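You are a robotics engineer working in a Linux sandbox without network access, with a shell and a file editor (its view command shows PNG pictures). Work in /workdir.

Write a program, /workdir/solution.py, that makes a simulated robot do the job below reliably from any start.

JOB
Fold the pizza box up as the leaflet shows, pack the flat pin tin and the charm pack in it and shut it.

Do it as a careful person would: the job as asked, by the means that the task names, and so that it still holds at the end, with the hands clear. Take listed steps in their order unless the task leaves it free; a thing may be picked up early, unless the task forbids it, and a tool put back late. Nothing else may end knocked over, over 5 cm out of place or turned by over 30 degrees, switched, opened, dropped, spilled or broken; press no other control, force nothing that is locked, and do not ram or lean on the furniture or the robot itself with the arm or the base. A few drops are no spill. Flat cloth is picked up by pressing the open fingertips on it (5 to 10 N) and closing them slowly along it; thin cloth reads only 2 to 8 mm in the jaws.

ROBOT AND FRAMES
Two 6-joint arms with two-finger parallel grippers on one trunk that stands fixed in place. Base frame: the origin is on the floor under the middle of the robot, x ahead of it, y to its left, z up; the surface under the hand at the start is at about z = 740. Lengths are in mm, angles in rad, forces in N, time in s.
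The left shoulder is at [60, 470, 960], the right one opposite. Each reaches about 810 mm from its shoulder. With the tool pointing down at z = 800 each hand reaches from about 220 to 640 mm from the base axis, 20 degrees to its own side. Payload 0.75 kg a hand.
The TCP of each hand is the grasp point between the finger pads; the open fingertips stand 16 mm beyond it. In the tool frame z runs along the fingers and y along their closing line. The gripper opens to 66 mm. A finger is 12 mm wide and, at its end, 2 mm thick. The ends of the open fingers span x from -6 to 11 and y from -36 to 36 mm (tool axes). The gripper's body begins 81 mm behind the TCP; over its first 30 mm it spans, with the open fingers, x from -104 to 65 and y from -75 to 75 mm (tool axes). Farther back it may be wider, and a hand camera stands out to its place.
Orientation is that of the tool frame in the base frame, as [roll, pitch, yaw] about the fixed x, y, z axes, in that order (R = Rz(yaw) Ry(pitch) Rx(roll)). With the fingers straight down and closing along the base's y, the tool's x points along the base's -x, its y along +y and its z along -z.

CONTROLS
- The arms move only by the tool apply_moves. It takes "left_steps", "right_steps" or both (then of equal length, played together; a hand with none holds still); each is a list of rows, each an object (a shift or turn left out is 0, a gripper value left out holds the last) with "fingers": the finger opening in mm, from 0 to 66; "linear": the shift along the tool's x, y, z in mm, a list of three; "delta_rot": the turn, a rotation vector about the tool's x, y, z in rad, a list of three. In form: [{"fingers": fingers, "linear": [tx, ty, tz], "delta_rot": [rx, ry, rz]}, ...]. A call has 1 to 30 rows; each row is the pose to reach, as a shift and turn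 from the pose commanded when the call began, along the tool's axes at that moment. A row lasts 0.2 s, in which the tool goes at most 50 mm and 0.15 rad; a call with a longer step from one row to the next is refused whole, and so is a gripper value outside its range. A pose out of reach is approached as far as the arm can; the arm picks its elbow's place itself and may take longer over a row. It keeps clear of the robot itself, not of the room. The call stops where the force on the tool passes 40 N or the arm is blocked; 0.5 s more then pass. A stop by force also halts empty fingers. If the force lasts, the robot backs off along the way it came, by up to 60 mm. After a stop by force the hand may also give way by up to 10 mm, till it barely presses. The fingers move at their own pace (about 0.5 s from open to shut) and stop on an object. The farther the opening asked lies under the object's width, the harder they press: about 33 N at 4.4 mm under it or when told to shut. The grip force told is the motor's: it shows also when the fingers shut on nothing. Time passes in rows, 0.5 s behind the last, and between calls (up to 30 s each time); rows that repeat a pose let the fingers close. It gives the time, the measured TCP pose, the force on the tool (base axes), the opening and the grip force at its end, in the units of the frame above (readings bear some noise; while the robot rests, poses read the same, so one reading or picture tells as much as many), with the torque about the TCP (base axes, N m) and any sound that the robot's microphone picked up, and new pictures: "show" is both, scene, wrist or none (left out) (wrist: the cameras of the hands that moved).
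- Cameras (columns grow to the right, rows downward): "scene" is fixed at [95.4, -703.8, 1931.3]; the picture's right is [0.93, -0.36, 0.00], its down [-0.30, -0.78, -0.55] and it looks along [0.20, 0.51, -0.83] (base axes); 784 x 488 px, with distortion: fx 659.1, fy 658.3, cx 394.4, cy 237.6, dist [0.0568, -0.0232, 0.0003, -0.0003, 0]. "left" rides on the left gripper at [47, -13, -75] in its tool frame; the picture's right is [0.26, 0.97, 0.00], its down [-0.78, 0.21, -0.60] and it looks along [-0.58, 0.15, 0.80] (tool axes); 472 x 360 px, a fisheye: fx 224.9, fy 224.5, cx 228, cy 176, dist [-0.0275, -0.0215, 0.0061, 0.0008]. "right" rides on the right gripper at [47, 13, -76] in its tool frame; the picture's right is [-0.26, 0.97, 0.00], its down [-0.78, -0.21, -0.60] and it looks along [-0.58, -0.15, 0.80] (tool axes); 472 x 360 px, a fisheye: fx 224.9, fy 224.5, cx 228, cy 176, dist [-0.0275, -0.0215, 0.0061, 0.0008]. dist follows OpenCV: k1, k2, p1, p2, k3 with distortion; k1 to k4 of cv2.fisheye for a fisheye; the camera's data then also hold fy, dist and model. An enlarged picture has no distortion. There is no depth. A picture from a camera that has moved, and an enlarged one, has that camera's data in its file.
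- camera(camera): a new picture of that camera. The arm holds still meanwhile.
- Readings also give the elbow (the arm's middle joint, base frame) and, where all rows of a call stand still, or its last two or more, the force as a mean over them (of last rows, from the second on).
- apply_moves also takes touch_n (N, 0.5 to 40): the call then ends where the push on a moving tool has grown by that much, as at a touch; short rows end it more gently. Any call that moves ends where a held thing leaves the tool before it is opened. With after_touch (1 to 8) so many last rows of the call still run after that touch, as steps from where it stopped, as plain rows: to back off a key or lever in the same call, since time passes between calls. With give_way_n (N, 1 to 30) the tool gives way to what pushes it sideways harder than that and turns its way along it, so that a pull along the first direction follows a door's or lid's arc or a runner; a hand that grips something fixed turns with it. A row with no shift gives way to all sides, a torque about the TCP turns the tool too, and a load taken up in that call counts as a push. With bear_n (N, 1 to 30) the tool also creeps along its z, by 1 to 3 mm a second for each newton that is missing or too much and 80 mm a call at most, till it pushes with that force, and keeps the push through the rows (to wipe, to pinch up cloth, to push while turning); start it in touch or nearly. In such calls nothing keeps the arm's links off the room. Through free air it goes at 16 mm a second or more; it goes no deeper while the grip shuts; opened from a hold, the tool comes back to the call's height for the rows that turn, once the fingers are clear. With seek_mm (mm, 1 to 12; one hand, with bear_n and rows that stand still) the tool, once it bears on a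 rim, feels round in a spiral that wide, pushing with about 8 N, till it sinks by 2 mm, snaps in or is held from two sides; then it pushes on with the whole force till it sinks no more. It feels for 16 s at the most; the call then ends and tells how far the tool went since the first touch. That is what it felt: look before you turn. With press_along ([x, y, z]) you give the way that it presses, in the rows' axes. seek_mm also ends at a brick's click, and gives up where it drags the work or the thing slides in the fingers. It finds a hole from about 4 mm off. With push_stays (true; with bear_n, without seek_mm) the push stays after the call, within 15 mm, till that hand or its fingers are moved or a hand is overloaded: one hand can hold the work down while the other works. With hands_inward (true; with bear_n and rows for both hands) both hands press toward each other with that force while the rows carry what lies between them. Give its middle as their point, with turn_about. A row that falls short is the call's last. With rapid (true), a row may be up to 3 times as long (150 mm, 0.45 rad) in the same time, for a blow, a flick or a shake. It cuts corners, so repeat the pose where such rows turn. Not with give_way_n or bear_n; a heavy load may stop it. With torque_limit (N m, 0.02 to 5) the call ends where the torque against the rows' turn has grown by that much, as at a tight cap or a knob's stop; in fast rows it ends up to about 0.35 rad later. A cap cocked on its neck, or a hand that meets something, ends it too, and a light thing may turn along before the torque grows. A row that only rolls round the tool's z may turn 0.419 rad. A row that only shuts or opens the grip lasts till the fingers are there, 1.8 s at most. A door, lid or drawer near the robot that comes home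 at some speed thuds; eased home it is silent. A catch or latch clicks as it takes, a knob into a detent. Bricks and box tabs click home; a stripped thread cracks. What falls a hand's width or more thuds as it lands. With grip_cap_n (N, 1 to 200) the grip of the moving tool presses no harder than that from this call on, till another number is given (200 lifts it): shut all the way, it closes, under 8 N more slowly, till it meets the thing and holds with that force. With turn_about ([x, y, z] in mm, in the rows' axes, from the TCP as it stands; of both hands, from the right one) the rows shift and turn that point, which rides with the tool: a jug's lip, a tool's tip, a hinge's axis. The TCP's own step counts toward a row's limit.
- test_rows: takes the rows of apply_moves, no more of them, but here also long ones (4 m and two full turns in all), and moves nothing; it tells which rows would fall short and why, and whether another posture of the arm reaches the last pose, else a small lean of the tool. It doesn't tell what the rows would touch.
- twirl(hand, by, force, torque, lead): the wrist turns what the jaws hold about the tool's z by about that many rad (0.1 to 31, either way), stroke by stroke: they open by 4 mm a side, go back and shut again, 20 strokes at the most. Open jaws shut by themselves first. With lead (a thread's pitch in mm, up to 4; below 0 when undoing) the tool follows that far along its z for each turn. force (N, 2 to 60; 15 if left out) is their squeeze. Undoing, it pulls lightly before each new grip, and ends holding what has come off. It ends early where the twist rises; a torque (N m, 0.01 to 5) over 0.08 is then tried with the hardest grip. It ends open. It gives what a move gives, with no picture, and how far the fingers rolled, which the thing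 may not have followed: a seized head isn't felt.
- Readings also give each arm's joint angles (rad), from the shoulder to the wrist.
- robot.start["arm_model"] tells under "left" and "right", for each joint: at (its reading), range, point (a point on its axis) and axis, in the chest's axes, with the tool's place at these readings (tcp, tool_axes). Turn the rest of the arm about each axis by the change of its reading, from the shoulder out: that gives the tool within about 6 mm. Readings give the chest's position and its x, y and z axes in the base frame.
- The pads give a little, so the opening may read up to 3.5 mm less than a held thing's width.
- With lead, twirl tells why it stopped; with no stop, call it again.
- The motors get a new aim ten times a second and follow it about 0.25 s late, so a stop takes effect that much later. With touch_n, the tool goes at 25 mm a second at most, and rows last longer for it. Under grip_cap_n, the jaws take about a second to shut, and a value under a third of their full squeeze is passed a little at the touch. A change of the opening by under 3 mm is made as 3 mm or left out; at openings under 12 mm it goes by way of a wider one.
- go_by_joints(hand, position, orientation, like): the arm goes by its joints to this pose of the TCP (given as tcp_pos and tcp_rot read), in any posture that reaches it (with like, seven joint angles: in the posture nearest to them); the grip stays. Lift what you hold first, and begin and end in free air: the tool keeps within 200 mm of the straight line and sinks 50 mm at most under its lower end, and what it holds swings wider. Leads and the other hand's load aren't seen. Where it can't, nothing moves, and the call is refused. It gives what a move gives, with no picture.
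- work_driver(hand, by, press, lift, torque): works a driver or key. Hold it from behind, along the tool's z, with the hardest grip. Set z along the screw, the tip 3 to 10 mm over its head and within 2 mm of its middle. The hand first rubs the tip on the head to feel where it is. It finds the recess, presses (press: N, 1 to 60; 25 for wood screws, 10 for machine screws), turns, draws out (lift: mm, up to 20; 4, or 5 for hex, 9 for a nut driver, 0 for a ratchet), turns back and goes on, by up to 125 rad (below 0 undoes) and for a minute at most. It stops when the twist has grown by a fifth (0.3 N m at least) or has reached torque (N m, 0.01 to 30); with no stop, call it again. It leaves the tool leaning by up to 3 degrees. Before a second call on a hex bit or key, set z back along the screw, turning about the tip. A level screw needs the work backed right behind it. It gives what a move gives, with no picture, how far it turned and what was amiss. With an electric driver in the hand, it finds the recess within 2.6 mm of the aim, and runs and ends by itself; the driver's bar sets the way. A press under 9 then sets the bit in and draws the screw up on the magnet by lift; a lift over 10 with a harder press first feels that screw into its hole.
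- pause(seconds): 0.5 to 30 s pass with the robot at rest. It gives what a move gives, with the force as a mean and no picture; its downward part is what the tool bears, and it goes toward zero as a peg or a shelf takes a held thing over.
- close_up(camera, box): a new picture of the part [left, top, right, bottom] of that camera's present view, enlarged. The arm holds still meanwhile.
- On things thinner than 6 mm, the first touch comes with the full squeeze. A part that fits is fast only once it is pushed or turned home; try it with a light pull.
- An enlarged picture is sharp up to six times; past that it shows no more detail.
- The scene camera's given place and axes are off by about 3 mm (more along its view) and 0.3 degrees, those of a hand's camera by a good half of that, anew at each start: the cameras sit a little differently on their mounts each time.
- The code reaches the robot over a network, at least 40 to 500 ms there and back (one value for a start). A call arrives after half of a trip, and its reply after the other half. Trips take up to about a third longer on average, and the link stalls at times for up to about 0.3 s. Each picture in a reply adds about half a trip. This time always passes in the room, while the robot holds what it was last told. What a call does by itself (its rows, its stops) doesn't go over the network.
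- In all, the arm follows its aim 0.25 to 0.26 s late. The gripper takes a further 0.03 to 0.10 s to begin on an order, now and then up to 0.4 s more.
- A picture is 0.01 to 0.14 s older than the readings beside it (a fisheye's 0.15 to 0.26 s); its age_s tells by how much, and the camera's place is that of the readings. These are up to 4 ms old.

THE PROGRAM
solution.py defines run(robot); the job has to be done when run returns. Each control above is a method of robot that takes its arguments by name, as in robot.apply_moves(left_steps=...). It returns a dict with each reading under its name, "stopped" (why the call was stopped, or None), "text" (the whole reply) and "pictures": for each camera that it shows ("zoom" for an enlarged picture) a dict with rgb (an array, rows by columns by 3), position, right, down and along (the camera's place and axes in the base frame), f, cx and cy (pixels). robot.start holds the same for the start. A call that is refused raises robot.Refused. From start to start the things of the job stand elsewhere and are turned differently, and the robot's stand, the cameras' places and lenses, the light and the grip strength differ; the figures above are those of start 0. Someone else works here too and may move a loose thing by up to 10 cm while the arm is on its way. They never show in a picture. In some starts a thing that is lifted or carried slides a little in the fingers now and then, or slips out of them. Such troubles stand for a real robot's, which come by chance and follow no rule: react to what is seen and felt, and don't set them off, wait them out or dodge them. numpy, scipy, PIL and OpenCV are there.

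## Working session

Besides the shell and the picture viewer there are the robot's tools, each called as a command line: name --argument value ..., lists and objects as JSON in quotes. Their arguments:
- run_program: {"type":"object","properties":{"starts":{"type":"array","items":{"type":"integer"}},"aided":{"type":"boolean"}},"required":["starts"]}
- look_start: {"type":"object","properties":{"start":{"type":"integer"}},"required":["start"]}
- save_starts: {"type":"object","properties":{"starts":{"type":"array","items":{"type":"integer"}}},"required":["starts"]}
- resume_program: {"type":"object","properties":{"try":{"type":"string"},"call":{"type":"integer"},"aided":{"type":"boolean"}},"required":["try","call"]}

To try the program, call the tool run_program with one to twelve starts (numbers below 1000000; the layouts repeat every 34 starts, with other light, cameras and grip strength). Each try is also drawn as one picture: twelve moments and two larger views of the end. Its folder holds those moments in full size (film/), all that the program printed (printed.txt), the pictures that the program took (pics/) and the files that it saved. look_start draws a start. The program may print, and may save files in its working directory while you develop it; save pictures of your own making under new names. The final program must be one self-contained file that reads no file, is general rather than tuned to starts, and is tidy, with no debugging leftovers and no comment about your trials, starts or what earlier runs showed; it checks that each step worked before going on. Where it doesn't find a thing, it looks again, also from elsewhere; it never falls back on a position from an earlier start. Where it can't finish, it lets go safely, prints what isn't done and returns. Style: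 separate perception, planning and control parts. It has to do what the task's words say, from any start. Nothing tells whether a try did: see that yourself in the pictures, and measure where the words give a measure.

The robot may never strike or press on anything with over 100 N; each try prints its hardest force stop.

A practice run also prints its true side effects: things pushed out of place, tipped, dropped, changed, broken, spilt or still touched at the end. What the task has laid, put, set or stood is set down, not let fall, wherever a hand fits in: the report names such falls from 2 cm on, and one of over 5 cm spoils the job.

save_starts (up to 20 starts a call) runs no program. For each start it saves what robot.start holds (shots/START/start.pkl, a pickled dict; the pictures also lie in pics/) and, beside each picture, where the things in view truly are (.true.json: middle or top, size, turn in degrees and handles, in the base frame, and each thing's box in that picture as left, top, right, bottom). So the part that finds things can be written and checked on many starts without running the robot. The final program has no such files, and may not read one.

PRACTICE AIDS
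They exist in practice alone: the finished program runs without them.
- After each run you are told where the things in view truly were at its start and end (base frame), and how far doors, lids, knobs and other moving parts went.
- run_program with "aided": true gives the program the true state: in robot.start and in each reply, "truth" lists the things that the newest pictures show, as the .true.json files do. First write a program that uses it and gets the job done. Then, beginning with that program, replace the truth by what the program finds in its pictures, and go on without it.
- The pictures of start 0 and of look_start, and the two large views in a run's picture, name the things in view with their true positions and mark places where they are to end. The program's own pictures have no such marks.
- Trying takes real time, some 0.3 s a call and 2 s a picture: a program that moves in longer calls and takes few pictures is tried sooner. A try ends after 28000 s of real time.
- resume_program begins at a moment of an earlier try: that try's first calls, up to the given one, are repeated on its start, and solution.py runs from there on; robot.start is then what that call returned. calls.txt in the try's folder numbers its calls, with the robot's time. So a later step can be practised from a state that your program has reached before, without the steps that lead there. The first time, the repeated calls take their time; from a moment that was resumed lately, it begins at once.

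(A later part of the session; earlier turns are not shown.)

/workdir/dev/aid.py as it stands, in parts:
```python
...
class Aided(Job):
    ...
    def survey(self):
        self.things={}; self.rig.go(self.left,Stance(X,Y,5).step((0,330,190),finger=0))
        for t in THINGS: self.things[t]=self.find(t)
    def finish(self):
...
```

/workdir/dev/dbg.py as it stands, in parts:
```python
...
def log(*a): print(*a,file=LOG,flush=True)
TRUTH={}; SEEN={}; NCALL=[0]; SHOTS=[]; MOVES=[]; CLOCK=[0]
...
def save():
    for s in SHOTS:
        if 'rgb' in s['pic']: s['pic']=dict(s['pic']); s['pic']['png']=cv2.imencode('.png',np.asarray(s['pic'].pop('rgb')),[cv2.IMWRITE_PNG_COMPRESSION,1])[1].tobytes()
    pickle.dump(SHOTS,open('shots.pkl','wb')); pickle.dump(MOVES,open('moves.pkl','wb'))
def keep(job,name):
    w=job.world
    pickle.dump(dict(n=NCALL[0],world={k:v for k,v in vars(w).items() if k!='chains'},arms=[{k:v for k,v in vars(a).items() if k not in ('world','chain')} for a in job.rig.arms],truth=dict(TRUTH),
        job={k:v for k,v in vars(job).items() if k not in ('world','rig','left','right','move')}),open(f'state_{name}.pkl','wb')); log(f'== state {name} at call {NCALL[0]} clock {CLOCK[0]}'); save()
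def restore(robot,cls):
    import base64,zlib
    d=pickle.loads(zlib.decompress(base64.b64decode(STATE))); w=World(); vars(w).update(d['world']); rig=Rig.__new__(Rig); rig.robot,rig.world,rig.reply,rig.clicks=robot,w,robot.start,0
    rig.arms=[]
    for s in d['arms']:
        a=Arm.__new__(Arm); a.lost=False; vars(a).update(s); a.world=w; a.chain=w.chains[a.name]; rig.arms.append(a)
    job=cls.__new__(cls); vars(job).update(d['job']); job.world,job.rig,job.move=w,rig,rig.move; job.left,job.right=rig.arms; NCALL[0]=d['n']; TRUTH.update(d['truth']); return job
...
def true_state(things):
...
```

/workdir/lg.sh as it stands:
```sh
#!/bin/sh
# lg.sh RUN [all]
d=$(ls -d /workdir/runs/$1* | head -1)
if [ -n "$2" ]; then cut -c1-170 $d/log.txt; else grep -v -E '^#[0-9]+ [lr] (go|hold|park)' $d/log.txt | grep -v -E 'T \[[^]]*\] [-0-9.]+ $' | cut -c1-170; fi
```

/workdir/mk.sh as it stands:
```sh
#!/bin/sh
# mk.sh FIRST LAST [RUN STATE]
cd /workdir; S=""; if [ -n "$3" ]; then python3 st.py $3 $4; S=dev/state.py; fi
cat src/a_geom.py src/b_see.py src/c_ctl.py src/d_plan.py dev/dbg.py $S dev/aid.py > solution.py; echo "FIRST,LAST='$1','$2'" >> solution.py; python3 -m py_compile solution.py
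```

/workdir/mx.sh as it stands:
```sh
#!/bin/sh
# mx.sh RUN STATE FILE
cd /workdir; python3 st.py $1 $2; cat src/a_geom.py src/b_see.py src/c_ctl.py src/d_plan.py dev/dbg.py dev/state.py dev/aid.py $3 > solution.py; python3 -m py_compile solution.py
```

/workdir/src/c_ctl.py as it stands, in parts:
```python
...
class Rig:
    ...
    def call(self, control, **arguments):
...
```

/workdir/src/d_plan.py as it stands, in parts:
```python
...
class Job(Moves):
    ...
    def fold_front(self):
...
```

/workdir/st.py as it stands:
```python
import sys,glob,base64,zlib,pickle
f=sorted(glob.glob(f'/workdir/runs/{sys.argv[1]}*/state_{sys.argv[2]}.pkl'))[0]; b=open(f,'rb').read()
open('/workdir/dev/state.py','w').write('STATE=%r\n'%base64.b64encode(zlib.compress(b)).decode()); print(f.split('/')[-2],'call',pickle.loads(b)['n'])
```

run_program --starts '[8,4,30]' --aided true

```text
start 8: the program ran to its end; ended at 31 s after 22 calls; force stops 0; side effects: none; picture: runs/081_start8/film.png
truly, at the start (base frame, mm): pizza box middle [390.0, -140.0, 741.0], turned 180.0 degrees; flat pin tin middle [430.0, 236.0, 756.0], turned 176.0 degrees; pizza box inside top [390.0, -142.0, 743.0], turned 180.0 degrees; charm pack middle [430.0, 142.0, 756.0], turned -175.0 degrees; pizza box right side middle [274.0, -140.0, 741.0], turned to 0.0 degrees (shut 90.0, open 0.0); pizza box right back ear middle [274.0, -261.0, 741.0], turned to 0.0 degrees (shut 90.0, open 0.0); pizza box right front ear middle [274.0, -18.0, 741.0], turned to -0.0 degrees (shut 90.0, open 0.0); pizza box back wall middle [390.0, -262.0, 741.0], turned to -0.0 degrees (shut 90.0, open 0.0); pizza box front wall middle [390.0, -19.0, 741.0], turned to -0.0 degrees (shut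 90.0, open 0.0); pizza box inner wall middle [390.0, 36.0, 741.0], turned to 0.0 degrees (shut 90.0, open 0.0); notions board middle [430.0, 189.0, 744.0], turned -180.0 degrees; pizza box wall top middle [390.0, 9.0, 741.0], turned to -0.0 degrees (shut 90.0, open 0.0); pizza box left side middle [506.0, -140.0, 741.0], turned to 0.0 degrees (shut 90.0, open 0.0); pizza box left back ear middle [506.0, -261.0, 741.0], turned to 0.0 degrees (shut 90.0, open 0.0); pizza box left front ear middle [506.0, -18.0, 741.0], turned to -0.0 degrees (shut 90.0, open 0.0); pizza box right lid wing middle [284.0, -381.0, 741.0], turned to 0.0 degrees (shut 90.0, open 0.0)
truly, at the end (base frame, mm): pizza box middle [390.0, -140.0, 741.0], turned 180.0 degrees; flat pin tin middle [430.0, 236.0, 756.0], turned 176.0 degrees; pizza box inside top [390.0, -142.0, 743.0], turned 180.0 degrees; charm pack middle [430.0, 142.0, 756.0], turned -175.0 degrees; pizza box back wall middle [390.0, -262.0, 741.0], turned to -0.0 degrees (shut 90.0, open 0.0); pizza box right back ear middle [274.0, -261.0, 741.0], turned to 0.0 degrees (shut 90.0, open 0.0); pizza box right side middle [274.0, -140.0, 741.0], turned to 0.0 degrees (shut 90.0, open 0.0); pizza box left back ear middle [506.0, -261.0, 741.0], turned to 0.0 degrees (shut 90.0, open 0.0); pizza box left side middle [506.0, -140.0, 741.0], turned to 0.0 degrees (shut 90.0, open 0.0); pizza box lid middle [390.0, -378.0, 741.0], turned to 0.0 degrees (shut 90.0, open 0.0); pizza box right lid wing middle [284.0, -381.0, 741.0], turned to 0.0 degrees (shut 90.0, open 0.0); notions board middle [430.0, 189.0, 744.0], turned -180.0 degrees; pizza box front wall middle [390.0, -19.0, 741.0], turned to -0.0 degrees (shut 90.0, open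 0.0); pizza box left lid wing middle [496.0, -381.0, 741.0], turned to 0.0 degrees (shut 90.0, open 0.0); pizza box right front ear middle [274.0, -18.0, 741.0], turned to -0.0 degrees (shut 90.0, open 0.0); pizza box wall top middle [390.0, 9.0, 741.0], turned to -0.0 degrees (shut 90.0, open 0.0)
truly, parts that move: pizza box right side turns from 90 (shut) to 0 (open) degrees: 0 at the start, 0 to 0 on the way, 0 at the end; pizza box right back ear turns from 90 (shut) to 0 (open) degrees: 0 at the start, 0 to 0 on the way, 0 at the end; pizza box right front ear turns from 90 (shut) to 0 (open) degrees: -0 at the start, -0 to -0 on the way, -0 at the end; pizza box back wall turns from 90 (shut) to 0 (open) degrees: -0 at the start, -0 to -0 on the way, -0 at the end; pizza box front wall turns from 90 (shut) to 0 (open) degrees: -0 at the start, -0 to -0 on the way, -0 at the end; pizza box inner wall turns from 90 (shut) to 0 (open) degrees: 0 at the start, 0 to 0 on the way, 0 at the end; pizza box wall top turns from 90 (shut) to 0 (open) degrees: -0 at the start, -0 to -0 on the way, -0 at the end; pizza box left side turns from 90 (shut) to 0 (open) degrees: 0 at the start, 0 to 0 on the way, 0 at the end
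 log(f'== state {name} at call {NCALL[0]} clock {CLOCK[0]}'); save()
        ^^^^^^^^^^^^^^^^^^^^^^^^^^^^^^^^^^^^^^^^^^^^^^^^^^^^^^^^^^^^^^^^^^^^^^^^^^^^^^^^^^^^^^^^^^^^^^^^^^^^^^^^^^^^^^^^^^^^^^^^^
_pickle.PicklingError: Can't pickle <class '<run_path>.Thing'>: import of module '<run_path>' failed

start 4: the program ran to its end; ended at 30 s after 22 calls; force stops 0; side effects: none; picture: runs/081_start4/film.png
truly, at the start (base frame, mm): pizza box middle [490.0, -40.0, 741.0], turned 180.0 degrees; flat pin tin middle [386.0, 271.0, 756.0], turned -85.0 degrees; pizza box inside top [490.0, -42.0, 743.0], turned 180.0 degrees; charm pack middle [479.0, 286.0, 756.0], turned -76.0 degrees; notions board middle [432.0, 279.0, 744.0], turned -81.0 degrees; pizza box right side middle [374.0, -40.0, 741.0], turned to 0.0 degrees (shut 90.0, open 0.0); pizza box right front ear middle [374.0, 82.0, 741.0], turned to -0.0 degrees (shut 90.0, open 0.0); pizza box right back ear middle [374.0, -161.0, 741.0], turned to 0.0 degrees (shut 90.0, open 0.0); pizza box inner wall middle [490.0, 136.0, 741.0], turned to 0.0 degrees (shut 90.0, open 0.0); pizza box wall top middle [490.0, 109.0, 741.0], turned to -0.0 degrees (shut 90.0, open 0.0); pizza box front wall middle [490.0, 81.0, 741.0], turned to -0.0 degrees (shut 90.0, open 0.0); pizza box back wall middle [490.0, -162.0, 741.0], turned to -0.0 degrees (shut 90.0, open 0.0); pizza box right lid wing middle [384.0, -281.0, 741.0], turned to 0.0 degrees (shut 90.0, open 0.0); pizza box left front ear middle [606.0, 82.0, 741.0], turned to -0.0 degrees (shut 90.0, open 0.0); pizza box lid middle [490.0, -278.0, 741.0], turned to 0.0 degrees (shut 90.0, open 0.0)
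truly, at the end (base frame, mm): pizza box middle [490.0, -40.0, 741.0], turned 180.0 degrees; flat pin tin middle [386.0, 271.0, 756.0], turned -85.0 degrees; pizza box inside top [490.0, -42.0, 743.0], turned 180.0 degrees; charm pack middle [479.0, 286.0, 756.0], turned -76.0 degrees; pizza box back wall middle [490.0, -162.0, 741.0], turned to -0.0 degrees (shut 90.0, open 0.0); pizza box right back ear middle [374.0, -161.0, 741.0], turned to 0.0 degrees (shut 90.0, open 0.0); pizza box right side middle [374.0, -40.0, 741.0], turned to 0.0 degrees (shut 90.0, open 0.0); pizza box left back ear middle [606.0, -161.0, 741.0], turned to 0.0 degrees (shut 90.0, open 0.0); pizza box left side middle [606.0, -40.0, 741.0], turned to 0.0 degrees (shut 90.0, open 0.0); pizza box lid middle [490.0, -278.0, 741.0], turned to 0.0 degrees (shut 90.0, open 0.0); pizza box right lid wing middle [384.0, -281.0, 741.0], turned to 0.0 degrees (shut 90.0, open 0.0); pizza box front wall middle [490.0, 81.0, 741.0], turned to -0.0 degrees (shut 90.0, open 0.0); notions board middle [432.0, 279.0, 744.0], turned -81.0 degrees; pizza box left lid wing middle [596.0, -281.0, 741.0], turned to 0.0 degrees (shut 90.0, open 0.0); pizza box right front ear middle [374.0, 82.0, 741.0], turned to -0.0 degrees (shut 90.0, open 0.0); pizza box wall top middle [490.0, 109.0, 741.0], turned to -0.0 degrees (shut 90.0, open 0.0)
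truly, parts that move: pizza box right side turns from 90 (shut) to 0 (open) degrees: 0 at the start, 0 to 0 on the way, 0 at the end; pizza box right front ear turns from 90 (shut) to 0 (open) degrees: -0 at the start, -0 to -0 on the way, -0 at the end; pizza box right back ear turns from 90 (shut) to 0 (open) degrees: 0 at the start, 0 to 0 on the way, 0 at the end; pizza box inner wall turns from 90 (shut) to 0 (open) degrees: 0 at the start, 0 to 0 on the way, 0 at the end; pizza box wall top turns from 90 (shut) to 0 (open) degrees: -0 at the start, -0 to -0 on the way, -0 at the end; pizza box front wall turns from 90 (shut) to 0 (open) degrees: -0 at the start, -0 to -0 on the way, -0 at the end; pizza box back wall turns from 90 (shut) to 0 (open) degrees: -0 at the start, -0 to -0 on the way, -0 at the end; pizza box right lid wing turns from 90 (shut) to 0 (open) degrees: 0 at the start, 0 to 0 on the way, 0 at the end
 log(f'== state {name} at call {NCALL[0]} clock {CLOCK[0]}'); save()
        ^^^^^^^^^^^^^^^^^^^^^^^^^^^^^^^^^^^^^^^^^^^^^^^^^^^^^^^^^^^^^^^^^^^^^^^^^^^^^^^^^^^^^^^^^^^^^^^^^^^^^^^^^^^^^^^^^^^^^^^^^
_pickle.PicklingError: Can't pickle <class '<run_path>.Thing'>: import of module '<run_path>' failed

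start 30: the program ran to its end; ended at 29 s after 22 calls; force stops 0; side effects: none; picture: runs/081_start30/film.png
truly, at the start (base frame, mm): pizza box middle [390.0, 10.0, 741.0], turned 180.0 degrees; flat pin tin middle [351.0, 332.0, 756.0], turned -80.0 degrees; pizza box inside top [390.0, 8.0, 743.0], turned 180.0 degrees; charm pack middle [442.0, 355.0, 756.0], turned -71.0 degrees; notions board middle [397.0, 344.0, 744.0], turned -76.0 degrees; pizza box right side middle [274.0, 10.0, 741.0], turned to 0.0 degrees (shut 90.0, open 0.0); pizza box back wall middle [390.0, -112.0, 741.0], turned to -0.0 degrees (shut 90.0, open 0.0); pizza box right back ear middle [274.0, -111.0, 741.0], turned to 0.0 degrees (shut 90.0, open 0.0); pizza box left side middle [506.0, 10.0, 741.0], turned to 0.0 degrees (shut 90.0, open 0.0); pizza box front wall middle [390.0, 131.0, 741.0], turned to -0.0 degrees (shut 90.0, open 0.0); pizza box left back ear middle [506.0, -111.0, 741.0], turned to 0.0 degrees (shut 90.0, open 0.0); pizza box right front ear middle [274.0, 132.0, 741.0], turned to -0.0 degrees (shut 90.0, open 0.0); pizza box wall top middle [390.0, 159.0, 741.0], turned to -0.0 degrees (shut 90.0, open 0.0); pizza box inner wall middle [390.0, 186.0, 741.0], turned to 0.0 degrees (shut 90.0, open 0.0); pizza box lid middle [390.0, -228.0, 741.0], turned to 0.0 degrees (shut 90.0, open 0.0); pizza box right lid wing middle [284.0, -231.0, 741.0], turned to 0.0 degrees (shut 90.0, open 0.0)
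truly, at the end (base frame, mm): pizza box middle [390.0, 10.0, 741.0], turned 180.0 degrees; flat pin tin middle [351.0, 332.0, 756.0], turned -80.0 degrees; pizza box inside top [390.0, 8.0, 743.0], turned 180.0 degrees; charm pack middle [442.0, 355.0, 756.0], turned -71.0 degrees; pizza box back wall middle [390.0, -112.0, 741.0], turned to -0.0 degrees (shut 90.0, open 0.0); pizza box right back ear middle [274.0, -111.0, 741.0], turned to 0.0 degrees (shut 90.0, open 0.0); pizza box right side middle [274.0, 10.0, 741.0], turned to 0.0 degrees (shut 90.0, open 0.0); pizza box left back ear middle [506.0, -111.0, 741.0], turned to 0.0 degrees (shut 90.0, open 0.0); pizza box left side middle [506.0, 10.0, 741.0], turned to 0.0 degrees (shut 90.0, open 0.0); pizza box lid middle [390.0, -228.0, 741.0], turned to 0.0 degrees (shut 90.0, open 0.0); pizza box right lid wing middle [284.0, -231.0, 741.0], turned to 0.0 degrees (shut 90.0, open 0.0); notions board middle [397.0, 344.0, 744.0], turned -76.0 degrees; pizza box front wall middle [390.0, 131.0, 741.0], turned to -0.0 degrees (shut 90.0, open 0.0); pizza box left lid wing middle [496.0, -231.0, 741.0], turned to 0.0 degrees (shut 90.0, open 0.0); pizza box right front ear middle [274.0, 132.0, 741.0], turned to -0.0 degrees (shut 90.0, open 0.0); pizza box wall top middle [390.0, 159.0, 741.0], turned to -0.0 degrees (shut 90.0, open 0.0)
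truly, parts that move: pizza box right side turns from 90 (shut) to 0 (open) degrees: 0 at the start, 0 to 0 on the way, 0 at the end; pizza box back wall turns from 90 (shut) to 0 (open) degrees: -0 at the start, -0 to -0 on the way, -0 at the end; pizza box right back ear turns from 90 (shut) to 0 (open) degrees: 0 at the start, 0 to 0 on the way, 0 at the end; pizza box left side turns from 90 (shut) to 0 (open) degrees: 0 at the start, 0 to 0 on the way, 0 at the end; pizza box front wall turns from 90 (shut) to 0 (open) degrees: -0 at the start, -0 to -0 on the way, -0 at the end; pizza box left back ear turns from 90 (shut) to 0 (open) degrees: 0 at the start, 0 to 0 on the way, 0 at the end; pizza box right front ear turns from 90 (shut) to 0 (open) degrees: -0 at the start, -0 to -0 on the way, -0 at the end; pizza box wall top turns from 90 (shut) to 0 (open) degrees: -0 at the start, -0 to -0 on the way, -0 at the end
 log(f'== state {name} at call {NCALL[0]} clock {CLOCK[0]}'); save()
        ^^^^^^^^^^^^^^^^^^^^^^^^^^^^^^^^^^^^^^^^^^^^^^^^^^^^^^^^^^^^^^^^^^^^^^^^^^^^^^^^^^^^^^^^^^^^^^^^^^^^^^^^^^^^^^^^^^^^^^^^^
_pickle.PicklingError: Can't pickle <class '<run_path>.Thing'>: import of module '<run_path>' failed
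```

```bash
cd /workdir && sed -i 's/self.things\[t\]=self.find(t)/self.things[t.name]=self.find(t)/' dev/aid.py && ./mk.sh calibrate finish && python3 dev/dry.py 405,-105 405,-45 | cut -c1-100
```

```text
{'rows': 2211.0, ('park', 'left'): 1.01, ('survey', 'left'): 1.63, ('drag', 'right'): 1.13, ('hold',
```

run_program --starts '[8,4,30]' --aided true

```text
start 8: the program ran to its end; ended at 525 s after 247 calls; force stops 0; side effects: none; picture: runs/082_start8/film.png
truly, at the start (base frame, mm): pizza box middle [390.0, -140.0, 741.0], turned 180.0 degrees; flat pin tin middle [430.0, 236.0, 756.0], turned 176.0 degrees; pizza box inside top [390.0, -142.0, 743.0], turned 180.0 degrees; charm pack middle [430.0, 142.0, 756.0], turned -175.0 degrees; pizza box right side middle [274.0, -140.0, 741.0], turned to 0.0 degrees (shut 90.0, open 0.0); pizza box right back ear middle [274.0, -261.0, 741.0], turned to 0.0 degrees (shut 90.0, open 0.0); pizza box right front ear middle [274.0, -18.0, 741.0], turned to -0.0 degrees (shut 90.0, open 0.0); pizza box back wall middle [390.0, -262.0, 741.0], turned to -0.0 degrees (shut 90.0, open 0.0); pizza box front wall middle [390.0, -19.0, 741.0], turned to -0.0 degrees (shut 90.0, open 0.0); pizza box inner wall middle [390.0, 36.0, 741.0], turned to 0.0 degrees (shut 90.0, open 0.0); notions board middle [430.0, 189.0, 744.0], turned -180.0 degrees; pizza box wall top middle [390.0, 9.0, 741.0], turned to -0.0 degrees (shut 90.0, open 0.0); pizza box left side middle [506.0, -140.0, 741.0], turned to 0.0 degrees (shut 90.0, open 0.0); pizza box left back ear middle [506.0, -261.0, 741.0], turned to 0.0 degrees (shut 90.0, open 0.0); pizza box left front ear middle [506.0, -18.0, 741.0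], turned to -0.0 degrees (shut 90.0, open 0.0); pizza box right lid wing middle [284.0, -381.0, 741.0], turned to 0.0 degrees (shut 90.0, open 0.0)
truly, at the end (base frame, mm): pizza box middle [409.0, -114.0, 741.0], turned 176.0 degrees; flat pin tin middle [430.0, 236.0, 756.0], turned 176.0 degrees; pizza box inside top [409.0, -116.0, 743.0], turned 176.0 degrees; charm pack middle [430.0, 142.0, 756.0], turned -175.0 degrees; pizza box lid middle [392.0, -351.0, 742.0], turned to -0.4 degrees (shut 90.0, open 0.0); notions board middle [430.0, 189.0, 744.0], turned -180.0 degrees; pizza box lid flap middle [384.0, -462.0, 742.0], turned to 0.3 degrees (shut 90.0, open 0.0); pizza box wall top middle [418.0, 13.0, 784.0], turned to 20.6 degrees (shut 90.0, open 0.0); pizza box right lid wing middle [286.0, -347.0, 742.0], turned to 1.3 degrees (shut 90.0, open 0.0); pizza box inner wall middle [417.0, -6.0, 801.0], turned to 71.7 degrees (shut 90.0, open 0.0); pizza box left lid wing middle [498.0, -362.0, 742.0], turned to 1.2 degrees (shut 90.0, open 0.0); pizza box front wall middle [417.0, -3.0, 761.0], turned to 52.2 degrees (shut 90.0, open 0.0); pizza box back wall middle [400.0, -235.0, 742.0], turned to 0.3 degrees (shut 90.0, open 0.0); pizza box right front ear middle [350.0, -14.0, 769.0], turned to 85.0 degrees (shut 90.0, open 0.0); pizza box right back ear middle [335.0, -206.0, 769.0], turned to 83.2 degrees (shut 90.0, open 0.0); pizza box left back ear middle [468.0, -214.0, 768.0], turned to 85.1 degrees (shut 90.0, open 0.0)
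truly, parts that move: pizza box right side turns from 90 (shut) to 0 (open) degrees: 0 at the start, 0 to 147.2 on the way, 83.2 at the end; pizza box right back ear turns from 90 (shut) to 0 (open) degrees: 0 at the start, -23.1 to 159.9 on the way, 83.2 at the end; pizza box right front ear turns from 90 (shut) to 0 (open) degrees: -0 at the start, -23 to 160.8 on the way, 85 at the end; pizza box back wall turns from 90 (shut) to 0 (open) degrees: -0 at the start, -0 to 17.1 on the way, 0.3 at the end; pizza box front wall turns from 90 (shut) to 0 (open) degrees: -0 at the start, -0 to 90.9 on the way, 52.2 at the end; pizza box inner wall turns from 90 (shut) to 0 (open) degrees: 0 at the start, 0 to 120.5 on the way, 71.7 at the end; pizza box wall top turns from 90 (shut) to 0 (open) degrees: -0 at the start, -0 to 62.6 on the way, 20.6 at the end; pizza box left side turns from 90 (shut) to 0 (open) degrees: 0 at the start, 0 to 146.5 on the way, 85 at the end
fold the front wall and latch it: the strip did not roll over
fold the front wall and latch it: the strip did not roll over
) > 80 and self.fold('wall top') > 66, roll)
    ~~~~~~~~~~~~^^^^^^^^^^^^^^^^^^^^^^^^^^^^^^^^^^^^^^^^^^^^^^^^^^^^^^^^^^^^^^^^^^^^^^^^^^^^^^^^^^^^^^^^^^^^^^^^^^^^^^^^^^^^^^^
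  File "solution.py", line 1091, in achieve
    raise Unfinished(what)
<run_path>.Unfinished: fold the front wall and latch it

start 4: the program ran to its end; ended at 590 s after 320 calls; force stops 0; side effects: swap box flap is still touched; picture: runs/082_start4/film.png
truly, at the start (base frame, mm): pizza box middle [490.0, -40.0, 741.0], turned 180.0 degrees; flat pin tin middle [386.0, 271.0, 756.0], turned -85.0 degrees; pizza box inside top [490.0, -42.0, 743.0], turned 180.0 degrees; charm pack middle [479.0, 286.0, 756.0], turned -76.0 degrees; notions board middle [432.0, 279.0, 744.0], turned -81.0 degrees; pizza box right side middle [374.0, -40.0, 741.0], turned to 0.0 degrees (shut 90.0, open 0.0); pizza box right front ear middle [374.0, 82.0, 741.0], turned to -0.0 degrees (shut 90.0, open 0.0); pizza box right back ear middle [374.0, -161.0, 741.0], turned to 0.0 degrees (shut 90.0, open 0.0); pizza box inner wall middle [490.0, 136.0, 741.0], turned to 0.0 degrees (shut 90.0, open 0.0); pizza box wall top middle [490.0, 109.0, 741.0], turned to -0.0 degrees (shut 90.0, open 0.0); pizza box front wall middle [490.0, 81.0, 741.0], turned to -0.0 degrees (shut 90.0, open 0.0); pizza box back wall middle [490.0, -162.0, 741.0], turned to -0.0 degrees (shut 90.0, open 0.0); pizza box right lid wing middle [384.0, -281.0, 741.0], turned to 0.0 degrees (shut 90.0, open 0.0); pizza box left front ear middle [606.0, 82.0, 741.0], turned to -0.0 degrees (shut 90.0, open 0.0); pizza box lid middle [490.0, -278.0, 741.0], turned to 0.0 degrees (shut 90.0, open 0.0)
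truly, at the end (base frame, mm): pizza box middle [406.0, -26.0, 741.0], turned 177.0 degrees; flat pin tin middle [386.0, 271.0, 756.0], turned -85.0 degrees; pizza box inside top [406.0, -27.0, 743.0], turned 177.0 degrees; charm pack middle [479.0, 286.0, 756.0], turned -76.0 degrees; pizza box lid flap middle [393.0, -295.0, 908.0], turned to 57.7 degrees (shut 90.0, open 0.0); pizza box lid middle [396.0, -233.0, 825.0], turned to 17.8 degrees (shut 90.0, open 0.0); pizza box right lid wing middle [309.0, -218.0, 842.0], turned to 88.1 degrees (shut 90.0, open 0.0); pizza box left lid wing middle [483.0, -226.0, 842.0], turned to 91.6 degrees (shut 90.0, open 0.0); notions board middle [432.0, 279.0, 744.0], turned -81.0 degrees; pizza box wall top middle [411.0, 68.0, 790.0], turned to 93.1 degrees (shut 90.0, open 0.0); pizza box front wall middle [411.0, 71.0, 766.0], turned to 89.4 degrees (shut 90.0, open 0.0); pizza box inner wall middle [411.0, 64.0, 766.0], turned to 86.1 degrees (shut 90.0, open 0.0); pizza box back wall middle [400.0, -144.0, 752.0], turned to 25.5 degrees (shut 90.0, open 0.0); pizza box right back ear middle [337.0, -118.0, 766.0], turned to 84.1 degrees (shut 90.0, open 0.0); pizza box left back ear middle [465.0, -124.0, 766.0], turned to 84.7 degrees (shut 90.0, open 0.0); pizza box right side middle [315.0, -21.0, 766.0], turned to 89.7 degrees (shut 90.0, open 0.0)
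truly, parts that move: pizza box right side turns from 90 (shut) to 0 (open) degrees: 0 at the start, 0 to 146.7 on the way, 89.7 at the end; pizza box right front ear turns from 90 (shut) to 0 (open) degrees: -0 at the start, -22.8 to 160 on the way, 89.6 at the end; pizza box right back ear turns from 90 (shut) to 0 (open) degrees: 0 at the start, -23 to 159.8 on the way, 84.1 at the end; pizza box inner wall turns from 90 (shut) to 0 (open) degrees: 0 at the start, 0 to 109.8 on the way, 86.1 at the end; pizza box wall top turns from 90 (shut) to 0 (open) degrees: -0 at the start, -0 to 98.3 on the way, 93.1 at the end; pizza box front wall turns from 90 (shut) to 0 (open) degrees: -0 at the start, -0 to 90.5 on the way, 89.4 at the end; pizza box back wall turns from 90 (shut) to 0 (open) degrees: -0 at the start, -0 to 65.9 on the way, 25.5 at the end; pizza box right lid wing turns from 90 (shut) to 0 (open) degrees: 0 at the start, 0 to 162.9 on the way, 88.1 at the end
lift the lid: a pose was out of reach
pack the charm pack: a pose was out of reach
pack the charm pack: a pose was out of reach
pack the charm pack: a pose was out of reach
pack the charm pack: a pose was out of reach
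ve(f'pack the {thing.name}', lambda: self.packed(thing), lambda: self.pack(thing, x))
    ~~~~~~~~~~~~^^^^^^^^^^^^^^^^^^^^^^^^^^^^^^^^^^^^^^^^^^^^^^^^^^^^^^^^^^^^^^^^^^^^^^^^^^^^^^^^^^^
  File "solution.py", line 1091, in achieve
    raise Unfinished(what)
<run_path>.Unfinished: pack the charm pack

start 30: the program ran to its end; ended at 510 s after 242 calls; force stops 0; side effects: none; picture: runs/082_start30/film.png
truly, at the start (base frame, mm): pizza box middle [390.0, 10.0, 741.0], turned 180.0 degrees; flat pin tin middle [351.0, 332.0, 756.0], turned -80.0 degrees; pizza box inside top [390.0, 8.0, 743.0], turned 180.0 degrees; charm pack middle [442.0, 355.0, 756.0], turned -71.0 degrees; notions board middle [397.0, 344.0, 744.0], turned -76.0 degrees; pizza box right side middle [274.0, 10.0, 741.0], turned to 0.0 degrees (shut 90.0, open 0.0); pizza box back wall middle [390.0, -112.0, 741.0], turned to -0.0 degrees (shut 90.0, open 0.0); pizza box right back ear middle [274.0, -111.0, 741.0], turned to 0.0 degrees (shut 90.0, open 0.0); pizza box left side middle [506.0, 10.0, 741.0], turned to 0.0 degrees (shut 90.0, open 0.0); pizza box front wall middle [390.0, 131.0, 741.0], turned to -0.0 degrees (shut 90.0, open 0.0); pizza box left back ear middle [506.0, -111.0, 741.0], turned to 0.0 degrees (shut 90.0, open 0.0); pizza box right front ear middle [274.0, 132.0, 741.0], turned to -0.0 degrees (shut 90.0, open 0.0); pizza box wall top middle [390.0, 159.0, 741.0], turned to -0.0 degrees (shut 90.0, open 0.0); pizza box inner wall middle [390.0, 186.0, 741.0], turned to 0.0 degrees (shut 90.0, open 0.0); pizza box lid middle [390.0, -228.0, 741.0], turned to 0.0 degrees (shut 90.0, open 0.0); pizza box right lid wing middle [284.0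, -231.0, 741.0], turned to 0.0 degrees (shut 90.0, open 0.0)
truly, at the end (base frame, mm): pizza box middle [410.0, -103.0, 742.0], turned -179.0 degrees; flat pin tin middle [351.0, 332.0, 756.0], turned -80.0 degrees; pizza box inside top [410.0, -105.0, 743.0], turned -179.0 degrees; charm pack middle [442.0, 355.0, 756.0], turned -71.0 degrees; pizza box lid middle [412.0, -341.0, 742.0], turned to -0.3 degrees (shut 90.0, open 0.0); pizza box wall top middle [409.0, 25.0, 783.0], turned to 12.2 degrees (shut 90.0, open 0.0); pizza box right lid wing middle [306.0, -345.0, 742.0], turned to 1.1 degrees (shut 90.0, open 0.0); pizza box lid flap middle [413.0, -452.0, 742.0], turned to 1.3 degrees (shut 90.0, open 0.0); pizza box inner wall middle [409.0, 6.0, 799.0], turned to 83.4 degrees (shut 90.0, open 0.0); pizza box front wall middle [409.0, 8.0, 761.0], turned to 52.1 degrees (shut 90.0, open 0.0); pizza box left lid wing middle [519.0, -343.0, 742.0], turned to 1.0 degrees (shut 90.0, open 0.0); pizza box right front ear middle [344.0, -8.0, 769.0], turned to 85.3 degrees (shut 90.0, open 0.0); pizza box back wall middle [411.0, -225.0, 742.0], turned to 0.2 degrees (shut 90.0, open 0.0); pizza box right back ear middle [344.0, -200.0, 769.0], turned to 83.4 degrees (shut 90.0, open 0.0); pizza box left front ear middle [473.0, -9.0, 768.0], turned to 88.2 degrees (shut 90.0, open 0.0); pizza box left back ear middle [477.0, -199.0, 768.0], turned to 84.5 degrees (shut 90.0, open 0.0)
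truly, parts that move: pizza box right side turns from 90 (shut) to 0 (open) degrees: 0 at the start, 0 to 145.8 on the way, 83.2 at the end; pizza box back wall turns from 90 (shut) to 0 (open) degrees: -0 at the start, -0.6 to 14.7 on the way, 0.2 at the end; pizza box right back ear turns from 90 (shut) to 0 (open) degrees: 0 at the start, -20.6 to 159.4 on the way, 83.4 at the end; pizza box left side turns from 90 (shut) to 0 (open) degrees: 0 at the start, 0 to 147.2 on the way, 85.4 at the end; pizza box front wall turns from 90 (shut) to 0 (open) degrees: -0 at the start, -0 to 91 on the way, 52.1 at the end; pizza box left back ear turns from 90 (shut) to 0 (open) degrees: 0 at the start, -23.8 to 162.6 on the way, 84.5 at the end; pizza box right front ear turns from 90 (shut) to 0 (open) degrees: -0 at the start, -20.4 to 162.4 on the way, 85.3 at the end; pizza box wall top turns from 90 (shut) to 0 (open) degrees: -0 at the start, -3.4 to 58.8 on the way, 12.2 at the end
fold the front wall and latch it: the strip did not roll over
fold the front wall and latch it: the strip did not roll over
) > 80 and self.fold('wall top') > 66, roll)
    ~~~~~~~~~~~~^^^^^^^^^^^^^^^^^^^^^^^^^^^^^^^^^^^^^^^^^^^^^^^^^^^^^^^^^^^^^^^^^^^^^^^^^^^^^^^^^^^^^^^^^^^^^^^^^^^^^^^^^^^^^^^
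  File "solution.py", line 1091, in achieve
    raise Unfinished(what)
<run_path>.Unfinished: fold the front wall and latch it
```

```bash
cd /workdir && for s in 8 30; do echo "--- $s"; ./lg.sh 082_start$s | sed -n '/===== fold_front/,$p' | grep -v -E 'release|tip_base|sweep|recover' | sed 's/stopped in row/row/; s/; the comma.*//' | cut -c1-165 | head -24; done; echo --- 4; ./lg.sh 082_start4 all | grep -B1 -A1 'out of reach' | cut -c1-200 | head -9;  ./lg.sh 082_start4 | grep -E 'roll_over|latch|press_wall|click'
```

```text
--- 8
===== fold_front
  #154 T [ 396.9 -117.9] -3.1 side-=83.3 front wall=7.7
  #166 T [ 395.2 -117. ] -2.7 side+=85.0
#171 l roll_over [-10.  92.  94.] err [ 3.4 -0.4  1.9] F [-8. 12.  3.] o 10.4
  !#172 row 30 (left hand): the held thing left the tool
  !#173 row 2 (left hand): the held thing left the tool
#174 l roll_over [-10.  72.  19.] err [-0.6 -1.9 -0.6] F [ 3. -4.  1.] o 27.9
#177 l latch [-10.  98.  17.] err [-3.   0.9 -6.8] F [  7. -20.  -7.] o 8.3
#178 l latch [-10. 109.  77.] err [ 0.  -3.6  2.2] F [-0.  0. -7.] o 30.6
  #182 T [ 398.3 -102.4] -3.2 side-=87.1 side+=87.2 front wall=51.8 wall top=33.3 inner wall=69.6
  #185 T [ 398.5 -101.8] -3.3 side-=83.4 side+=85.0
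#186 r drag [  0. -62.   3.] err [-0.6  1.5  0.4] F [-1. -1. 16.] o 66.0
#187 r drag [  6. -76. 113.] err [ 1.8  0.  -1.8] F [-0. -0. -7.] o 66.0
  #189 T [ 404.6 -117. ] -2.4 lid=-1.6
  !#197 row 25 (left hand): the held thing left the tool
#198 l roll_over [-10.  59.  43.] err [1.1 1.1 3.3] F [-5.  9. 11.] o 44.9
#199 l roll_over [-10.  84.  14.] err [  2.5 -10.2  30.4] F [-2. -3. 18.] o 30.4
  #207 T [ 406.6 -117.3] -2.8 side+=83.2 wall top=23.2
#215 l roll_over [-10.  58.  50.] err [ 0.2  2.2 -2.3] F [-6. 14.  8.] o 46.8
  !#216 row 26 (left hand): the held thing left the tool
#217 l roll_over [-10.  84.  14.] err [ 0.5 -0.8  5.9] F [-4. 10. -0.] o 16.5
#220 l latch [-10.  98.  17.] err [-1.8  0.8 -6.2] F [  9. -20.  -6.] o 8.2
#221 l latch [-10. 109.  77.] err [ 0.8  1.6 -0.7] F [ 1. -1. -7.] o 30.3
  #225 T [410.1 -96.8] -4.5 side-=87.2 side+=87.2 wall top=29.8 inner wall=71.8
--- 30
===== fold_front
  #148 T [ 404.2 -102.8] 0.1 side-=83.2 front wall=8.0
  #160 T [403.2 -99.5] 1.4 side+=85.4
#165 l roll_over [-10.  92.  94.] err [ 1.2 -0.8 -1.2] F [-9. 13.  5.] o 9.5
  !#166 row 30 (left hand): the held thing left the tool
#167 l roll_over [-10.  72.  19.] err [ 3.8 -1.4  6.6] F [ 3. -6.  9.] o 28.1
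  !#168 row 4 (left hand): the held thing left the tool
#171 l latch [-10.  98.  17.] err [-1.1 -1.7 -1.6] F [  7. -20.  -4.] o 8.2
#172 l latch [-10. 109.  77.] err [1.3 1.9 0.3] F [ 0.  0. -8.] o 30.4
  #176 T [403.  -82.9] -0.7 side-=87.2 side+=87.2 front wall=51.9 wall top=32.5 inner wall=68.8
  #179 T [403.4 -82.6] -0.6 side-=83.3 side+=85.4
#180 r drag [ -0. -62.   3.] err [-0.5  0.6  0.2] F [-3. -3. 16.] o 65.5
#181 r drag [  2. -84. 113.] err [ 1.4  1.2 -0.7] F [-2. -1. -6.] o 65.5
#191 l roll_over [-10.  59.  44.] err [-0.4  2.2  2.2] F [-12.  24.  12.] o 45.7
#192 l roll_over [-10.  83.  14.] err [  1.1 -12.8  30.2] F [-4. -2. 19.] o 36.6
  #198 T [ 409.1 -104.2] -1.1 wall top=13.7
#206 l roll_over [-10.  59.  57.] err [-1.2  2.9 -5. ] F [-6. 14.  7.] o 49.6
#207 l roll_over [-10.  83.  14.] err [ 0.9 -2.  10.3] F [ 0. -5.  8.] o 18.0
  !#208 row 18 (left hand): the held thing left the tool
#211 l latch [-10.  98.  17.] err [-2.4 -3.2  0.5] F [  6. -18.  -2.] o 29.1
#212 l latch [-10.  98.  17.] err [ 0.8 -3.5  7.1] F [  6. -16.   2.] o 28.9
#213 l latch [-10.  98.  17.] err [ 1.6 -3.1  9. ] F [  4. -13.   3.] o 30.4
  !#214 row 27 (left hand): the held thing left the tool
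#215 l latch [-10. 109.  77.] err [ 1.2  2.  -3.5] F [ 0.  2. -8.] o 32.3
--- 4
  #190 T [405.  -50.9] -0.5 
  !#191  | left hand out of reach, approached as far as the arm can: row 5 (row 5: the arm would meet the other arm; short by 17.0 mm and 0.0 rad)
#191 l go [  0.  67. 121.] err [0. 0. 0.] F [-10.  14.   6.] o 49.6
--
  find [479.0, 286.0, 756.0] -76.0 0
  !#273  | left hand out of reach, approached as far as the arm can: row 29 (row 29: joint 6 at its end (1 is at the shoulder); short by 7.0 mm and 0.052 rad)
#273 l go [ 50. 251. 103.] err [0. 0. 0.] F [ 24. -16.  -2.] o 65.5
--
  find [479.0, 286.0, 756.0] -76.0 0
#165 l roll_over [-10.  92.  94.] err [2.4 0.1 0.8] F [-10.  12.   4.] o 9.5
#167 l roll_over [-10.  72.  19.] err [ 0.5 -2.8  0.6] F [  4. -11.   5.] o 26.6
#170 l latch [-10.  98.  17.] err [ 0.6 -1.6  0.8] F [  8. -20.  -4.] o 8.2
#171 l latch [-10. 109.  77.] err [ 1.5 -0.9  4.5] F [  6. -13.  -6.] o 29.8
  !#179  | heard: click, click
#179 l press_wall [-0. 78. 53.] err [ 0.6 -1.8 -2.1] F [-8.  6. 23.] o 0.0
#180 l press_wall [ -0.  78. 123.] err [-0.9 -2.   1.7] F [-1.  0. -7.] o 0.0
```

```bash
cd /workdir && cat > dev/x22.py <<'E'
class Exp(Aided):
    def peek(self):
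        r=self.rig.call('camera',camera='left'); a=true_state(TRUTH)[1]; log('     ',[a[k] for k in ('front wall','wall top','inner wall','front ear-','front ear+','side-','side+')])
    def roll_over(self,entry):
        keep(self,'preroll'); mv=self.move
        def move(arm,*steps,**kw):
            if kw or len(steps)<15: mv(arm,*steps,**kw); self.peek(); return
            for i in range(0,len(steps),2): mv(arm,*steps[i:i+2]); self.peek()
        self.move=move
        super().roll_over(entry); self.move=mv; keep(self,'rolled'); raise Unfinished
def run(robot):
    job=restore(robot,Exp)
    try: job.fold_front()
    except Exception: log(traceback.format_exc()[-50:]); save()
E
./mx.sh 082_start8 fold_ears dev/x22.py
```

```text
082_start8 call 138
```

resume_program --try "082_start8" --call 138 --aided true

```text
start 8: the program ran to its end; ended at 336 s after 56 calls; force stops 0; side effects: swap box is still touched; swap box front is still touched; swap box inner is still touched; picture: runs/083_start8/film.png
truly, at the start (base frame, mm): pizza box middle [390.0, -140.0, 741.0], turned 180.0 degrees; flat pin tin middle [430.0, 236.0, 756.0], turned 176.0 degrees; pizza box inside top [390.0, -142.0, 743.0], turned 180.0 degrees; charm pack middle [430.0, 142.0, 756.0], turned -175.0 degrees; pizza box right side middle [274.0, -140.0, 741.0], turned to 0.0 degrees (shut 90.0, open 0.0); pizza box right back ear middle [274.0, -261.0, 741.0], turned to 0.0 degrees (shut 90.0, open 0.0); pizza box right front ear middle [274.0, -18.0, 741.0], turned to -0.0 degrees (shut 90.0, open 0.0); pizza box back wall middle [390.0, -262.0, 741.0], turned to -0.0 degrees (shut 90.0, open 0.0); pizza box front wall middle [390.0, -19.0, 741.0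], turned to -0.0 degrees (shut 90.0, open 0.0); pizza box inner wall middle [390.0, 36.0, 741.0], turned to 0.0 degrees (shut 90.0, open 0.0); notions board middle [430.0, 189.0, 744.0], turned -180.0 degrees; pizza box wall top middle [390.0, 9.0, 741.0], turned to -0.0 degrees (shut 90.0, open 0.0); pizza box left side middle [506.0, -140.0, 741.0], turned to 0.0 degrees (shut 90.0, open 0.0); pizza box left back ear middle [506.0, -261.0, 741.0], turned to 0.0 degrees (shut 90.0, open 0.0); pizza box left front ear middle [506.0, -18.0, 741.0], turned to -0.0 degrees (shut 90.0, open 0.0); pizza box right lid wing middle [284.0, -381.0, 741.0], turned to 0.0 degrees (shut 90.0, open 0.0)
truly, at the end (base frame, mm): pizza box middle [401.0, -117.0, 741.0], turned 175.0 degrees; flat pin tin middle [430.0, 236.0, 756.0], turned 176.0 degrees; pizza box inside top [401.0, -119.0, 743.0], turned 175.0 degrees; charm pack middle [430.0, 142.0, 756.0], turned -175.0 degrees; pizza box inner wall middle [407.0, -40.0, 769.0], turned to 52.3 degrees (shut 90.0, open 0.0); pizza box wall top middle [408.0, -25.0, 790.0], turned to 97.0 degrees (shut 90.0, open 0.0); pizza box front wall middle [409.0, -21.0, 766.0], turned to 90.0 degrees (shut 90.0, open 0.0); pizza box right front ear middle [346.0, -19.0, 766.0], turned to 89.6 degrees (shut 90.0, open 0.0); pizza box back wall middle [391.0, -238.0, 742.0], turned to 1.3 degrees (shut 90.0, open 0.0); pizza box right back ear middle [329.0, -209.0, 766.0], turned to 82.0 degrees (shut 90.0, open 0.0); pizza box left back ear middle [457.0, -217.0, 766.0], turned to 85.6 degrees (shut 90.0, open 0.0); pizza box right side middle [310.0, -110.0, 766.0], turned to 90.0 degrees (shut 90.0, open 0.0); pizza box left side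 middle [492.0, -125.0, 766.0], turned to 90.0 degrees (shut 90.0, open 0.0); pizza box lid middle [382.0, -354.0, 742.0], turned to -1.6 degrees (shut 90.0, open 0.0); pizza box right lid wing middle [276.0, -349.0, 743.0], turned to 1.3 degrees (shut 90.0, open 0.0); pizza box left lid wing middle [488.0, -366.0, 743.0], turned to 1.2 degrees (shut 90.0, open 0.0)
truly, parts that move: pizza box right side turns from 90 (shut) to 0 (open) degrees: 0 at the start, 0 to 147.2 on the way, 90 at the end; pizza box right back ear turns from 90 (shut) to 0 (open) degrees: 0 at the start, -23.1 to 159.9 on the way, 82 at the end; pizza box right front ear turns from 90 (shut) to 0 (open) degrees: -0 at the start, -23 to 160.8 on the way, 89.6 at the end; pizza box back wall turns from 90 (shut) to 0 (open) degrees: -0 at the start, -0 to 17.1 on the way, 1.3 at the end; pizza box front wall turns from 90 (shut) to 0 (open) degrees: -0 at the start, -0 to 91.7 on the way, 90 at the end; pizza box inner wall turns from 90 (shut) to 0 (open) degrees: 0 at the start, 0 to 52.3 on the way, 52.3 at the end; pizza box wall top turns from 90 (shut) to 0 (open) degrees: -0 at the start, -0 to 97 on the way, 97 at the end; pizza box left side turns from 90 (shut) to 0 (open) degrees: 0 at the start, 0 to 146.5 on the way, 90 at the end
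```

```bash
cd /workdir && sed -n '/state preroll/,$p' runs/083*/log.txt | sed 's/stopped in row/row/; s/; the comma.*//' | cut -c1-120
```

```text
== state preroll at call 166 clock 302.2
#167 l go [-65. 218.  64.] err [ 0.7 -0.6  0.5] F [ 2. -1.  4.] o 0.0
  #169 T [ 396.4 -115.7] -3.0 
#171 l roll_over [-10.  92.  94.] err [ 2.4  2.2 -0.2] F [-8. 12.  4.] o 10.0
      [86.6, 6.9, 6.1, 89.0, 89.1, 82.3, 85.0]
#173 l roll_over [-10.  86.  92.] err [ 2.2  1.6 -0.7] F [3. 0. 5.] o 16.8
      [90.5, 6.9, 6.1, 90.6, 90.3, 82.3, 85.0]
#175 l roll_over [-10.  75.  88.] err [3.6 1.6 1.8] F [3. 2. 6.] o 30.1
      [91.4, 14.7, 12.4, 98.2, 103.4, 82.2, 84.6]
#177 l roll_over [-10.  66.  80.] err [ 3.3 -0.7  3.5] F [3. 1. 7.] o 41.7
      [91.7, 29.1, 13.3, 101.3, 107.5, 82.1, 84.4]
#179 l roll_over [-10.  59.  70.] err [ 2.6 -1.6  3.4] F [ 3. -1.  8.] o 50.3
      [91.5, 45.8, 13.3, 99.3, 105.1, 82.1, 84.4]
#181 l roll_over [-10.  55.  59.] err [ 2.8 -1.4  6.1] F [ 4. -1.  9.] o 53.9
      [91.3, 56.9, 15.3, 99.0, 102.8, 82.8, 84.4]
#183 l roll_over [-10.  54.  53.] err [2.7 0.2 3.6] F [-4. 14.  9.] o 53.4
      [91.2, 62.7, 21.7, 99.0, 100.0, 84.3, 84.4]
#185 l roll_over [-10.  55.  43.] err [ 2.5 -1.5  6.9] F [-5. 13.  9.] o 46.8
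      [91.0, 62.3, 35.4, 98.2, 99.3, 85.3, 85.5]
#187 l roll_over [-10.  59.  33.] err [-0.9 -2.6  2. ] F [-4. 12.  7.] o 41.3
      [89.7, 72.1, 49.2, 93.2, 93.2, 87.2, 87.2]
#189 l roll_over [-10.  65.  25.] err [-2.5 -1.6  0.3] F [-6. 14.  6.] o 34.7
      [87.8, 88.8, 49.8, 89.6, 89.6, 88.9, 88.9]
  !#191 row 2 (left hand): the held thing left the tool
  !#192 row 1 (left hand): the held thing left the tool
#193 l roll_over [-10.  72.  19.] err [-1.5 -2.1  2. ] F [ 2. -8.  6.] o 27.4
      [89.9, 97.0, 52.3, 89.6, 89.6, 90.0, 90.0]
== state rolled at call 194 clock 336.1
           ^^^^^^^^^^^^^^^^
<run_path>.Unfinished
```

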